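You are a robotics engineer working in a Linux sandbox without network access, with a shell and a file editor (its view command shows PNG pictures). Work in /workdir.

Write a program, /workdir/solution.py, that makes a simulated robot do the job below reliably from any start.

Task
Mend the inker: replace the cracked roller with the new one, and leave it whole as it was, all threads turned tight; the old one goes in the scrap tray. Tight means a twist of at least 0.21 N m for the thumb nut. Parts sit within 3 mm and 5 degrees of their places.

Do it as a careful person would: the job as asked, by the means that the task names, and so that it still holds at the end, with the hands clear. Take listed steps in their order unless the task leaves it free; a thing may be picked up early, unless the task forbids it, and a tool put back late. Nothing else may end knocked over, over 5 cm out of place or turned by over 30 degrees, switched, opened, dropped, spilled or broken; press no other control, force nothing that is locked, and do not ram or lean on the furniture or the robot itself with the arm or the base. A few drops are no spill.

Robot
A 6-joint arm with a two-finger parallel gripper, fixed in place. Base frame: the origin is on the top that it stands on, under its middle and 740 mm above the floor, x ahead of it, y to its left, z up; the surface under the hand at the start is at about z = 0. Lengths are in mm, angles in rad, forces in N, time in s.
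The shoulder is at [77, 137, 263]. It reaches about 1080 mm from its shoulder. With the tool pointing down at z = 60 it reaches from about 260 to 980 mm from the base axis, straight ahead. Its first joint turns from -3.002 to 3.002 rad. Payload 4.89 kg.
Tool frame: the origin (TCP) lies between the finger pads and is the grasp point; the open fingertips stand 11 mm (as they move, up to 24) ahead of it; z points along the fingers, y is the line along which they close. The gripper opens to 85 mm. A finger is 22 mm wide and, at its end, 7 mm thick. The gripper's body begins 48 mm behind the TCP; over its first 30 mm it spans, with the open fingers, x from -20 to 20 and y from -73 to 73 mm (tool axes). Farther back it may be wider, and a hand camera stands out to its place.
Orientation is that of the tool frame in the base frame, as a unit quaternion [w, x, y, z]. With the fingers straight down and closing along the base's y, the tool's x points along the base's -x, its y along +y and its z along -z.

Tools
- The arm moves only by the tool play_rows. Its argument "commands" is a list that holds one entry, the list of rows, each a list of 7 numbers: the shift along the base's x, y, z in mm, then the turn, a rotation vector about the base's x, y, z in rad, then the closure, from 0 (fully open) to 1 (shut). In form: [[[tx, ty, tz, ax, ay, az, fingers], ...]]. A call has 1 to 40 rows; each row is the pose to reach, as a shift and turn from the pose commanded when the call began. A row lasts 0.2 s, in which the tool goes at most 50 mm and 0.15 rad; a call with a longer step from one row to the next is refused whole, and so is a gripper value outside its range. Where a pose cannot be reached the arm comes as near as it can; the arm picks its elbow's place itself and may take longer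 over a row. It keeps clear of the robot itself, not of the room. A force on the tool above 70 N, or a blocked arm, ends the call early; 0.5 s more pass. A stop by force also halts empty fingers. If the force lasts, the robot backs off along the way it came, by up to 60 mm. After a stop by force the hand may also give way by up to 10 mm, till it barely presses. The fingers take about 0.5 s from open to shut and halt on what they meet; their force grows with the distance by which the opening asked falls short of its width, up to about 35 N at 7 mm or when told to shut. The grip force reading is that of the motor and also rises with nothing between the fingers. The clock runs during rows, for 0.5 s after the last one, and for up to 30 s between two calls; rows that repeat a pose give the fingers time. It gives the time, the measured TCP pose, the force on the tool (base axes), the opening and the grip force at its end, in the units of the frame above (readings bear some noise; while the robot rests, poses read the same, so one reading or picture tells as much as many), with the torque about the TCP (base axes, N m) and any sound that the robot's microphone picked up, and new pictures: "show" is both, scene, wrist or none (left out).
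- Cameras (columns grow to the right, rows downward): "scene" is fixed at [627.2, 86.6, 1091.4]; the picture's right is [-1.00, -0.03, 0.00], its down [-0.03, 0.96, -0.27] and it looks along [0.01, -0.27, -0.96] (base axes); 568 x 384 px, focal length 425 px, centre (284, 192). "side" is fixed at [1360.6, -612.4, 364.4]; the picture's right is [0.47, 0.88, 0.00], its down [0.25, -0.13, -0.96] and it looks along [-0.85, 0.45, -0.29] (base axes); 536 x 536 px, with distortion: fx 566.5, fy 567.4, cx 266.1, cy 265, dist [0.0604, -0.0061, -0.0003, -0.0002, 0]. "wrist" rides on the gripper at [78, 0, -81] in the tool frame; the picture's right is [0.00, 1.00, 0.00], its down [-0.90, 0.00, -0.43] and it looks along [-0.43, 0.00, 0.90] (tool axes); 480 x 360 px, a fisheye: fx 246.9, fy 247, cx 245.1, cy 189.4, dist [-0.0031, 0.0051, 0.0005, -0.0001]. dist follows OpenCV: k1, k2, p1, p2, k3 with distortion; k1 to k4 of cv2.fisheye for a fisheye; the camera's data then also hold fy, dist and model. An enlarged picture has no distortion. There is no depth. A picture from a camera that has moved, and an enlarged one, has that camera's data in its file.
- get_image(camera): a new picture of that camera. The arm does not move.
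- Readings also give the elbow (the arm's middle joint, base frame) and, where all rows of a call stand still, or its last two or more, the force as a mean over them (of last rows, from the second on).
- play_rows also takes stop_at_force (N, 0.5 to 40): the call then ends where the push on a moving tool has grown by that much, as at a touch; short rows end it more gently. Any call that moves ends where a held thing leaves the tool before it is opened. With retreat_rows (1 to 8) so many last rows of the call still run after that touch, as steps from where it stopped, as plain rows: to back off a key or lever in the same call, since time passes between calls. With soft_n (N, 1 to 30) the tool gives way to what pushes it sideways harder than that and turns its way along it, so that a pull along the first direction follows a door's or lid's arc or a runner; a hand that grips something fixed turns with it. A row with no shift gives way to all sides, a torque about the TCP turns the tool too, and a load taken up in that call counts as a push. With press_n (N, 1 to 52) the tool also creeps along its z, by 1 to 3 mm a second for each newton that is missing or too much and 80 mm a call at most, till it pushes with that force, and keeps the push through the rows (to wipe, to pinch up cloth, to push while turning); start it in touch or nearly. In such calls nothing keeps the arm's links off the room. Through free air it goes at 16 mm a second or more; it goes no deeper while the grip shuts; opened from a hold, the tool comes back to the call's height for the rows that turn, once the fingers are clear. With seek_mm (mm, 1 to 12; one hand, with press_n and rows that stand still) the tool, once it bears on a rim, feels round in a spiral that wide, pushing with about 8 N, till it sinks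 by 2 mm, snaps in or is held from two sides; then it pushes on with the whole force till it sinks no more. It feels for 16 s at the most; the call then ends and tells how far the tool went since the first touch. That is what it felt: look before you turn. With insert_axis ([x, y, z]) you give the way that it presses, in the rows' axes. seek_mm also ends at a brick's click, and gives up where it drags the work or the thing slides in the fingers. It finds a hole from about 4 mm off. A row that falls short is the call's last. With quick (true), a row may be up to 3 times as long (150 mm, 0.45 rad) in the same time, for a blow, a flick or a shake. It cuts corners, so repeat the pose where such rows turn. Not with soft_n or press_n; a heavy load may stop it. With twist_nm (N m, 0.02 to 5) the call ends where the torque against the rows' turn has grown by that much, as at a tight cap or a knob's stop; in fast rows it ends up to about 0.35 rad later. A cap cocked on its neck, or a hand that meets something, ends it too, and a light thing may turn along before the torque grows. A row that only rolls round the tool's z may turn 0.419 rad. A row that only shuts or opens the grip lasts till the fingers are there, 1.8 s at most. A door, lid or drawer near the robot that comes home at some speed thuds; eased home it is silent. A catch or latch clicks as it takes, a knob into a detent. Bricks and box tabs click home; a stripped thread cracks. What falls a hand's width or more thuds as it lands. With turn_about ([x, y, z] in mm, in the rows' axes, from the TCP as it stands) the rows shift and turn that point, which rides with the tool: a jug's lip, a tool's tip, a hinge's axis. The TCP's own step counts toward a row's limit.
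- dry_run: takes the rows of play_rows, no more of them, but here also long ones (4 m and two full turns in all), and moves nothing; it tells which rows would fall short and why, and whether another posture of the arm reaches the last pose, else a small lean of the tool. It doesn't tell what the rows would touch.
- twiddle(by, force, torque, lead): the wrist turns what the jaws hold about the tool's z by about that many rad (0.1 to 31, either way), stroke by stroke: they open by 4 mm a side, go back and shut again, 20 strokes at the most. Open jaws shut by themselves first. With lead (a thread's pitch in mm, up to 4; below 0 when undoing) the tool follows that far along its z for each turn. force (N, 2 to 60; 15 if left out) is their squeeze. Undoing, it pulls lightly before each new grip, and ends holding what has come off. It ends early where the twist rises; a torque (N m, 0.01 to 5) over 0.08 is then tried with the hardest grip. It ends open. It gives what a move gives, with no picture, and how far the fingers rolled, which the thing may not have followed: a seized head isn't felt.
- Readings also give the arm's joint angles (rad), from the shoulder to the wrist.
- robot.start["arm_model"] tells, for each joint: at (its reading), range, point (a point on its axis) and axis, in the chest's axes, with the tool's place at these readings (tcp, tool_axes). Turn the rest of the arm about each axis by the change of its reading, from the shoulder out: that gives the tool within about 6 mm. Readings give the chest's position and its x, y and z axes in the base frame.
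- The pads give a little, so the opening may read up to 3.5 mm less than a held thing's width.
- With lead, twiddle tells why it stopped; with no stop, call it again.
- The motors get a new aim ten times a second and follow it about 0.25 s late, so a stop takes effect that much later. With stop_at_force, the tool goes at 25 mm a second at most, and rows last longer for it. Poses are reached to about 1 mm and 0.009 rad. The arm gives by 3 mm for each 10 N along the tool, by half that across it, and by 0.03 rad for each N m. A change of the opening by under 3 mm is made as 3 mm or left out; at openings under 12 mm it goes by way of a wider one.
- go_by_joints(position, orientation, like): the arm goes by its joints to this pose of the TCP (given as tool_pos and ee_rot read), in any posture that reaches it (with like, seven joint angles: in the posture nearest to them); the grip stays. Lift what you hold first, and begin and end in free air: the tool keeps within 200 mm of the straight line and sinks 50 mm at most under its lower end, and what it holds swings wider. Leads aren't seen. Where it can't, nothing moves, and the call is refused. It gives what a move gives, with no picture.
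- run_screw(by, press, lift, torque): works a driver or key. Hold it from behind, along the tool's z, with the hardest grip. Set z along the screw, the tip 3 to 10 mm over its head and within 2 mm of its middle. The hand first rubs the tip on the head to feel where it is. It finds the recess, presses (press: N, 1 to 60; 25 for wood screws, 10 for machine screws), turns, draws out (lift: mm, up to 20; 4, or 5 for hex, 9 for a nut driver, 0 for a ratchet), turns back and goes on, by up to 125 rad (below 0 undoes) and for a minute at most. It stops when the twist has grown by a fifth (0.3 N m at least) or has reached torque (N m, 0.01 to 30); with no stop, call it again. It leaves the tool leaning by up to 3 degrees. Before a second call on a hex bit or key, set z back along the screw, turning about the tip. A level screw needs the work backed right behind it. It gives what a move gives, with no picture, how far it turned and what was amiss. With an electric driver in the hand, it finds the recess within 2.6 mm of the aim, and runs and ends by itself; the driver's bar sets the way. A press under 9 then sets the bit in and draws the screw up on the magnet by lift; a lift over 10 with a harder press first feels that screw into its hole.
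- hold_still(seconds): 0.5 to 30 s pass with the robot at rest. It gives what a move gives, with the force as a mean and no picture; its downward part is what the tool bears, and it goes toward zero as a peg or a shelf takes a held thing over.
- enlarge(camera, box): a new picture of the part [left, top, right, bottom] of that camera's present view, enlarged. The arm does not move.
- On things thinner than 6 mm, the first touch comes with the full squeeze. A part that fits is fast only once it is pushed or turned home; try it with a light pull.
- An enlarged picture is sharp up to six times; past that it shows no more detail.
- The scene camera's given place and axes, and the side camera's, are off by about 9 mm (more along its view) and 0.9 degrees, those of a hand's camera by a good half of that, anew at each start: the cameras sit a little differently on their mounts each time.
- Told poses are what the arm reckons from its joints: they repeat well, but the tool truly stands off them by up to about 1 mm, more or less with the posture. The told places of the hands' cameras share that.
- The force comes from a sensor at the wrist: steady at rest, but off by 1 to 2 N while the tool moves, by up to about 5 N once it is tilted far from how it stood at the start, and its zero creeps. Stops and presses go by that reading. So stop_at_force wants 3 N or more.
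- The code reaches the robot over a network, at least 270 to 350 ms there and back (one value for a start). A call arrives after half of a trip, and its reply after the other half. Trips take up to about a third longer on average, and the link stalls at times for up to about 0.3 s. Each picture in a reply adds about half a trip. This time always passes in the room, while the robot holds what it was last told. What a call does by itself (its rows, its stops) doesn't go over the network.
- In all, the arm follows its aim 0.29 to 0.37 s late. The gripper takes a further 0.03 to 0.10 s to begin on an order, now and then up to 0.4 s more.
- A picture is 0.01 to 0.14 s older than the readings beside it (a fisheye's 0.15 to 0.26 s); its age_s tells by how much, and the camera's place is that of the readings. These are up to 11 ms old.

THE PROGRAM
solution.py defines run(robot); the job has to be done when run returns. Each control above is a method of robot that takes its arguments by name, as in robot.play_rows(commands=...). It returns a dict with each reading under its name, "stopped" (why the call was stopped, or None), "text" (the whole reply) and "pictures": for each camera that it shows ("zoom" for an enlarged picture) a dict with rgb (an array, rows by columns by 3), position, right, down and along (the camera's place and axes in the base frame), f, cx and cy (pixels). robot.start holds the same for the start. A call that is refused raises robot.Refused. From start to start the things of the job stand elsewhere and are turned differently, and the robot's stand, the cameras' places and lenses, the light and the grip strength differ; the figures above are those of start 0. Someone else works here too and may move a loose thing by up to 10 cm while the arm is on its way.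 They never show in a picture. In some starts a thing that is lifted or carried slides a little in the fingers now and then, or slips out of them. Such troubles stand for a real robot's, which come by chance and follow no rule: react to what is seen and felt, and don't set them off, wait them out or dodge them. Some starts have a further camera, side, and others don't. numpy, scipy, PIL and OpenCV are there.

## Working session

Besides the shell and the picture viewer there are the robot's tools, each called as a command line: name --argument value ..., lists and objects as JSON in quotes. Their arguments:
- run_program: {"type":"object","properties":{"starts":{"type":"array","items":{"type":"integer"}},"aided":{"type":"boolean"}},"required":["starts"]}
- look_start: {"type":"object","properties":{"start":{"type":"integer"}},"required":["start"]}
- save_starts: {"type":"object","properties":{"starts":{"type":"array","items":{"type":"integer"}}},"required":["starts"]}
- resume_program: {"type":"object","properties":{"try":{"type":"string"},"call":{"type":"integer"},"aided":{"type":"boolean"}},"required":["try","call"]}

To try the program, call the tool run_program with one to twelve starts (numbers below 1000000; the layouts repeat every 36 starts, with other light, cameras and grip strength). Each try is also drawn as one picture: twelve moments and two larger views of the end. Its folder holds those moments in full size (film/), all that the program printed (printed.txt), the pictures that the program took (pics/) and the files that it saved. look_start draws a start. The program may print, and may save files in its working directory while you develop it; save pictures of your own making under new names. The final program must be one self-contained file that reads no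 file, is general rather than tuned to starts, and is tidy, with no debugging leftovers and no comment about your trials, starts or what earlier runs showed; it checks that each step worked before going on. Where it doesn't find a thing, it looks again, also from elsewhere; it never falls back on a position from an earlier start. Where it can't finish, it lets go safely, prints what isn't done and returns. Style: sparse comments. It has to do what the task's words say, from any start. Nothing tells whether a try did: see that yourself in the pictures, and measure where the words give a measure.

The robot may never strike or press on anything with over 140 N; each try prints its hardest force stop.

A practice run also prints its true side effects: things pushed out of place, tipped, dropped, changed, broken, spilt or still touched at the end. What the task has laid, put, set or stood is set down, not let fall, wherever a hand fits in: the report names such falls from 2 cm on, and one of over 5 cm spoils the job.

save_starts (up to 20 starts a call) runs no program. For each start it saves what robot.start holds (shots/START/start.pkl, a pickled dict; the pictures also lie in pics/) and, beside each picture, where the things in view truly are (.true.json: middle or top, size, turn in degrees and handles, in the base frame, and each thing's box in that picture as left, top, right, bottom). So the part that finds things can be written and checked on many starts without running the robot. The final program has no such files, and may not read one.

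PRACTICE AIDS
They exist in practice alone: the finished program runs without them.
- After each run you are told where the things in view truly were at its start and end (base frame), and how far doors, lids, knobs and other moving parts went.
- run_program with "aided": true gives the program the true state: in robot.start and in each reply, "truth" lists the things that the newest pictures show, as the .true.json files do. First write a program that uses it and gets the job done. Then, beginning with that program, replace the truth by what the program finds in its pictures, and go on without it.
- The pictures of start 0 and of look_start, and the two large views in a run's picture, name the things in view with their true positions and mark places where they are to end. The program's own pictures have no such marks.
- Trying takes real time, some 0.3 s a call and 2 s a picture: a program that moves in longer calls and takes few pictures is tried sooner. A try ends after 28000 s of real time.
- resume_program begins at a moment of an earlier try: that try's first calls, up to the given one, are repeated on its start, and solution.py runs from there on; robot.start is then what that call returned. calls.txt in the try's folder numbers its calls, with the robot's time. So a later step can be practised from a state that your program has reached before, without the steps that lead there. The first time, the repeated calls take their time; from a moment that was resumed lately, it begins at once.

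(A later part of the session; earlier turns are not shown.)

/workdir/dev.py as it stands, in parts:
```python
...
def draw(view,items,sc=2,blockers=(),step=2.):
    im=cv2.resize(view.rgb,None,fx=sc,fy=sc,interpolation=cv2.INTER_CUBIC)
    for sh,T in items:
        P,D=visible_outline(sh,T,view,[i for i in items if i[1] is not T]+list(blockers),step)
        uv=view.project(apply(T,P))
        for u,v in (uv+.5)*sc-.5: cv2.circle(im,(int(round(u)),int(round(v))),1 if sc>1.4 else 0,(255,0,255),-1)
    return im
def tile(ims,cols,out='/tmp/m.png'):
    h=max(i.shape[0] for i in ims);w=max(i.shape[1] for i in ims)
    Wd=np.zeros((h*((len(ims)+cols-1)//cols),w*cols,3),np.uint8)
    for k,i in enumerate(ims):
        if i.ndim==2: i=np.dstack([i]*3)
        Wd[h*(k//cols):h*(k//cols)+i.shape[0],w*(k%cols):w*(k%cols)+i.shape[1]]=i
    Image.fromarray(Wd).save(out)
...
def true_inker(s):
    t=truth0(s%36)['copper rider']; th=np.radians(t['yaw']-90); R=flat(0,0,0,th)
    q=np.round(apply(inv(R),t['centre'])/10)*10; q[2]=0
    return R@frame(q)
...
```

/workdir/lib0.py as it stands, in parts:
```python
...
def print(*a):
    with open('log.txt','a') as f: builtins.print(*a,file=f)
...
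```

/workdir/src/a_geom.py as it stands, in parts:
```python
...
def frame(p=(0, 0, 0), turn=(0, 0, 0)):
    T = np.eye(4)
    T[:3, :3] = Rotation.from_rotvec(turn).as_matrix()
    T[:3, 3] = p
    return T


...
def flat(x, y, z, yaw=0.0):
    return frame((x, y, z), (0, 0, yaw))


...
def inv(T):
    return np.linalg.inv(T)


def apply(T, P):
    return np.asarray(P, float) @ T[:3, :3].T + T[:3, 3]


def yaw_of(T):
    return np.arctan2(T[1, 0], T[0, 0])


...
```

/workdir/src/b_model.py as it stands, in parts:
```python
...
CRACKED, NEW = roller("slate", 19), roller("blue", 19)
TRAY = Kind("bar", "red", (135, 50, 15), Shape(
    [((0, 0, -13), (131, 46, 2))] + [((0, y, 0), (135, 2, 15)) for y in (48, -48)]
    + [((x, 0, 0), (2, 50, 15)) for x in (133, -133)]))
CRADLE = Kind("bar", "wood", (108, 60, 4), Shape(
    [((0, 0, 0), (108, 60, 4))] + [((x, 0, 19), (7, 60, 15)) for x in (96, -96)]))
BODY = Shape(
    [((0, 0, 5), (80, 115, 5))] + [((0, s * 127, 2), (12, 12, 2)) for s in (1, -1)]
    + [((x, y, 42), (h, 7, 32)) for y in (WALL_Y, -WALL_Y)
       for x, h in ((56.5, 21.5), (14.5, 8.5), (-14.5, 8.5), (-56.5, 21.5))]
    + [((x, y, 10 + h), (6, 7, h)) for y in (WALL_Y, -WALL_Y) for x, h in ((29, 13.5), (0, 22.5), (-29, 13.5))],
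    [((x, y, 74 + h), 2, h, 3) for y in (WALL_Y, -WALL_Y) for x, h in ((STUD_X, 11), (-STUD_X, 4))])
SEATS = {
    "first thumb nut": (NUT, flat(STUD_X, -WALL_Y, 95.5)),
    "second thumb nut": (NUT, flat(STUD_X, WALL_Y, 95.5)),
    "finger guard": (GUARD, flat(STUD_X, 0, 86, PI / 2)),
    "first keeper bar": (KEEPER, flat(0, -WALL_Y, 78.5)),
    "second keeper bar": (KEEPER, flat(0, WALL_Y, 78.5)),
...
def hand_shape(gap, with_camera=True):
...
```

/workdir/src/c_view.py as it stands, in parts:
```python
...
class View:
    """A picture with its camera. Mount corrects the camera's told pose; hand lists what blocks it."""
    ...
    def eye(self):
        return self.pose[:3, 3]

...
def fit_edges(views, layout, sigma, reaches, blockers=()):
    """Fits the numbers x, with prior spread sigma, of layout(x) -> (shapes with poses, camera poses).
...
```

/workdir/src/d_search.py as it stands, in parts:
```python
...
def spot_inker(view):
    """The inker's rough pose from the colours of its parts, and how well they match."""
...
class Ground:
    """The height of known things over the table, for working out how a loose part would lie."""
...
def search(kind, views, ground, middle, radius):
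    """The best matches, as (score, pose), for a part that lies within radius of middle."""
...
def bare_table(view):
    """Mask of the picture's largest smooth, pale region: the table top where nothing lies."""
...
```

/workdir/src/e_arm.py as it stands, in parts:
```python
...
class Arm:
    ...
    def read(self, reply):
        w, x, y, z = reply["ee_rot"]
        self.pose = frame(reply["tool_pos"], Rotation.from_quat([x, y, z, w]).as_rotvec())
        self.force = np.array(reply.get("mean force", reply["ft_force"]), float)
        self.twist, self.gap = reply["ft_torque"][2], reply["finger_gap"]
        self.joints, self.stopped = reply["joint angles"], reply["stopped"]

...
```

```bash
cd /workdir; cat >> dev.py <<'E'
def loadrec(d):
    st,L=pickle.load(open(d+'/rec.pkl','rb'))
    for n,k,r in L:
        for p in r['pictures'].values(): p['rgb']=cv2.imdecode(p['rgb'],1)
    return st,L
def recviews(d,mount=np.eye(4)):
    st,L=loadrec(d)
    class R: start=st
    a=Arm(R); V={}; gap=85
    for i,(n,k,r) in enumerate(L):
        gap=r.get('finger_gap',gap)
        for c,p in r['pictures'].items():
            if k.get('camera')!='wrist': continue
            v=View(p,mount); v.tool=v.told@inv(a.camera); v.hand=[(hand_shape(gap,False),v.tool)]; v.truth=r.get('truth',[]); v.gap=gap; V[i+1]=v
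    return V
def ps(T): return f'({T[0,3]:.1f},{T[1,3]:.1f},{T[2,3]:.1f} y{np.degrees(yaw_of(T)):.2f} p{np.degrees(np.arcsin(T[2,0])):.1f} r{np.degrees(np.arcsin(np.clip(T[2,1],-1,1))):.1f})'
E
cat > /tmp/t3.py <<'E'
exec(open('/workdir/dev.py').read())
import time
ims=[]
for s in (29,17,27,2):
    V=list(recviews(f'runs/009_start{s}').values()); I0=true_inker(s)
    sc,I=spot_inker(V[0])
    items=[(k.shape,t) for k,t in SEATS.values()]+[(BODY,np.eye(4))]
    for name,VV in (('fish',V[0:1]+V[1::2]),('zoom',V[2::2])):
        def lay(x):
            T=I@flat(x[6],x[7],0,x[8]); M=frame(x[:3],x[3:6])
            return [(s,T@t) for s,t in items],[v.told@M for v in VV]
        t=time.time();x,sh=fit_edges(VV,lay,[4,4,6,.01,.01,.01,10,10,.03],(14,10,7,5,3,2,1.2,.8))
        T=I@flat(x[6],x[7],0,x[8]); M=frame(x[:3],x[3:6])
        print(s,name,x[:3].round(2),np.degrees(x[3:6]).round(2),ps(inv(I0)@T),round(sh,2),round(time.time()-t,1))
    for v in VV:
        y,sh=fit_edges([v],lambda y:([(s,T@flat(*y)@t) for s,t in items],[v.told@M]),[1,1,.3,.005],(1.5,.8,.8))
        print('    ',y[:3].round(2),np.degrees(y[3]).round(2),round(sh,2))
    v=V[0]; v.pose=v.told@M
    g=Ground(np.vstack([apply(T@t,s.cloud) for s,t in items])); its=[]
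    for k in (TRAY,CRADLE,NEW):
        t=time.time(); r=search(k,[v],g,T[:3,3],600); print('  ',k.colour,[(round(a,2),ps(b)) for a,b in r[:1]],round(time.time()-t,1))
        if r: its.append((k.shape,r[0][1]))
    im=draw(v,its,1.3,step=4); m=cv2.resize(bare_table(v),im.shape[1::-1])>.5; im[m]=im[m]*[.8,1,.8]; ims.append(im)
tile(ims,2)
E
python3 /tmp/t3.py
```

```text
29 fish [ 1.44  7.38 -8.62] [-0.07 -0.29  0.14] (0.3,-0.8,0.0 y0.07 p0.0 r0.0) 0.73 1.3
29 zoom [ 1.04  8.89 -8.52] [ 0.39 -0.25  0.12] (0.1,-0.8,0.0 y0.08 p0.0 r0.0) 0.79 1.0
     [ 0.05 -0.02 -0.12] 0.07 0.88
     [-0.06  0.07 -0.29] 0.01 0.76
     [ 0.01 -0.04  0.09] -0.05 0.84
     [0.04 0.06 0.11] -0.01 0.69
   red [(np.float64(0.67), '(785.6,-200.2,9.8 y179.54 p0.2 r-0.0)')] 0.1
   wood [(np.float64(0.43), '(141.0,-200.3,-1.0 y171.66 p-1.0 r-0.0)')] 0.1
   blue [(np.float64(0.71), '(221.5,-92.8,13.3 y83.09 p2.3 r0.1)')] 0.2
17 fish [ 1.84 -2.81  5.8 ] [-0.52 -0.25 -0.04] (0.2,-0.5,0.0 y-0.08 p0.0 r0.0) 0.75 1.3
17 zoom [ 1.52 -1.54  5.79] [-0.14 -0.23 -0.08] (-0.0,-0.4,0.0 y-0.05 p0.0 r0.0) 0.81 1.0
     [-0.13 -0.01  0.07] 0.04 0.85
     [ 0.    0.1  -0.04] 0.01 0.83
     [-0.01  0.08  0.15] -0.03 0.83
     [ 0.18 -0.18 -0.01] 0.01 0.76
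   red [(np.float64(0.71), '(299.8,-839.5,9.2 y89.72 p-0.2 r0.0)')] 0.1
   wood [(np.float64(0.74), '(350.8,-207.1,-1.1 y90.75 p-1.0 r-0.0)')] 0.1
   blue [(np.float64(0.75), '(468.6,-414.2,14.5 y89.28 p-1.7 r0.0)')] 0.1
27 fish [ 2.16  0.51 -6.52] [-0.56  0.22  0.01] (-0.5,0.2,0.0 y-0.14 p0.0 r0.0) 0.76 1.3
27 zoom [ 1.88  1.42 -6.44] [-0.29  0.24 -0.03] (-0.7,0.2,0.0 y-0.10 p0.0 r0.0) 0.84 1.0
     [ 0.   -0.02 -0.2 ] 0.03 0.9
     [0.   0.08 0.04] 0.02 0.87
     [ 0.01 -0.    0.17] -0.04 0.87
     [ 0.07 -0.07 -0.19] -0.0 0.76
   red [(np.float64(0.71), '(152.2,837.8,11.1 y89.18 p-1.3 r-0.0)')] 0.1
   wood [(np.float64(0.67), '(105.4,253.8,1.9 y126.94 p-1.2 r0.0)')] 0.1
   blue [(np.float64(0.76), '(65.2,270.1,14.4 y57.67 p2.2 r0.0)')] 0.1
2 fish [ 4.53 -3.36  0.14] [-0.29 -0.02 -0.37] (0.4,0.3,0.0 y0.03 p0.0 r0.0) 0.75 1.2
2 zoom [ 4.06 -2.2   0.1 ] [ 0.09  0.04 -0.39] (0.2,0.4,0.0 y0.07 p0.0 r0.0) 0.8 1.0
     [ 0.1   0.04 -0.19] 0.02 0.81
     [ 0.04 -0.01  0.2 ] 0.02 0.8
     [ 0.01 -0.04  0.07] -0.02 0.84
     [-0.15 -0.08 -0.27] 0.0 0.74
   red [(np.float64(0.7), '(629.2,-417.0,9.9 y134.68 p0.5 r0.0)')] 0.1
   wood [(np.float64(0.48), '(224.1,137.6,1.3 y117.14 p1.7 r-0.0)')] 0.1
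   blue [(np.float64(0.63), '(244.8,104.5,10.6 y36.93 p1.7 r0.0)')] 0.1
```

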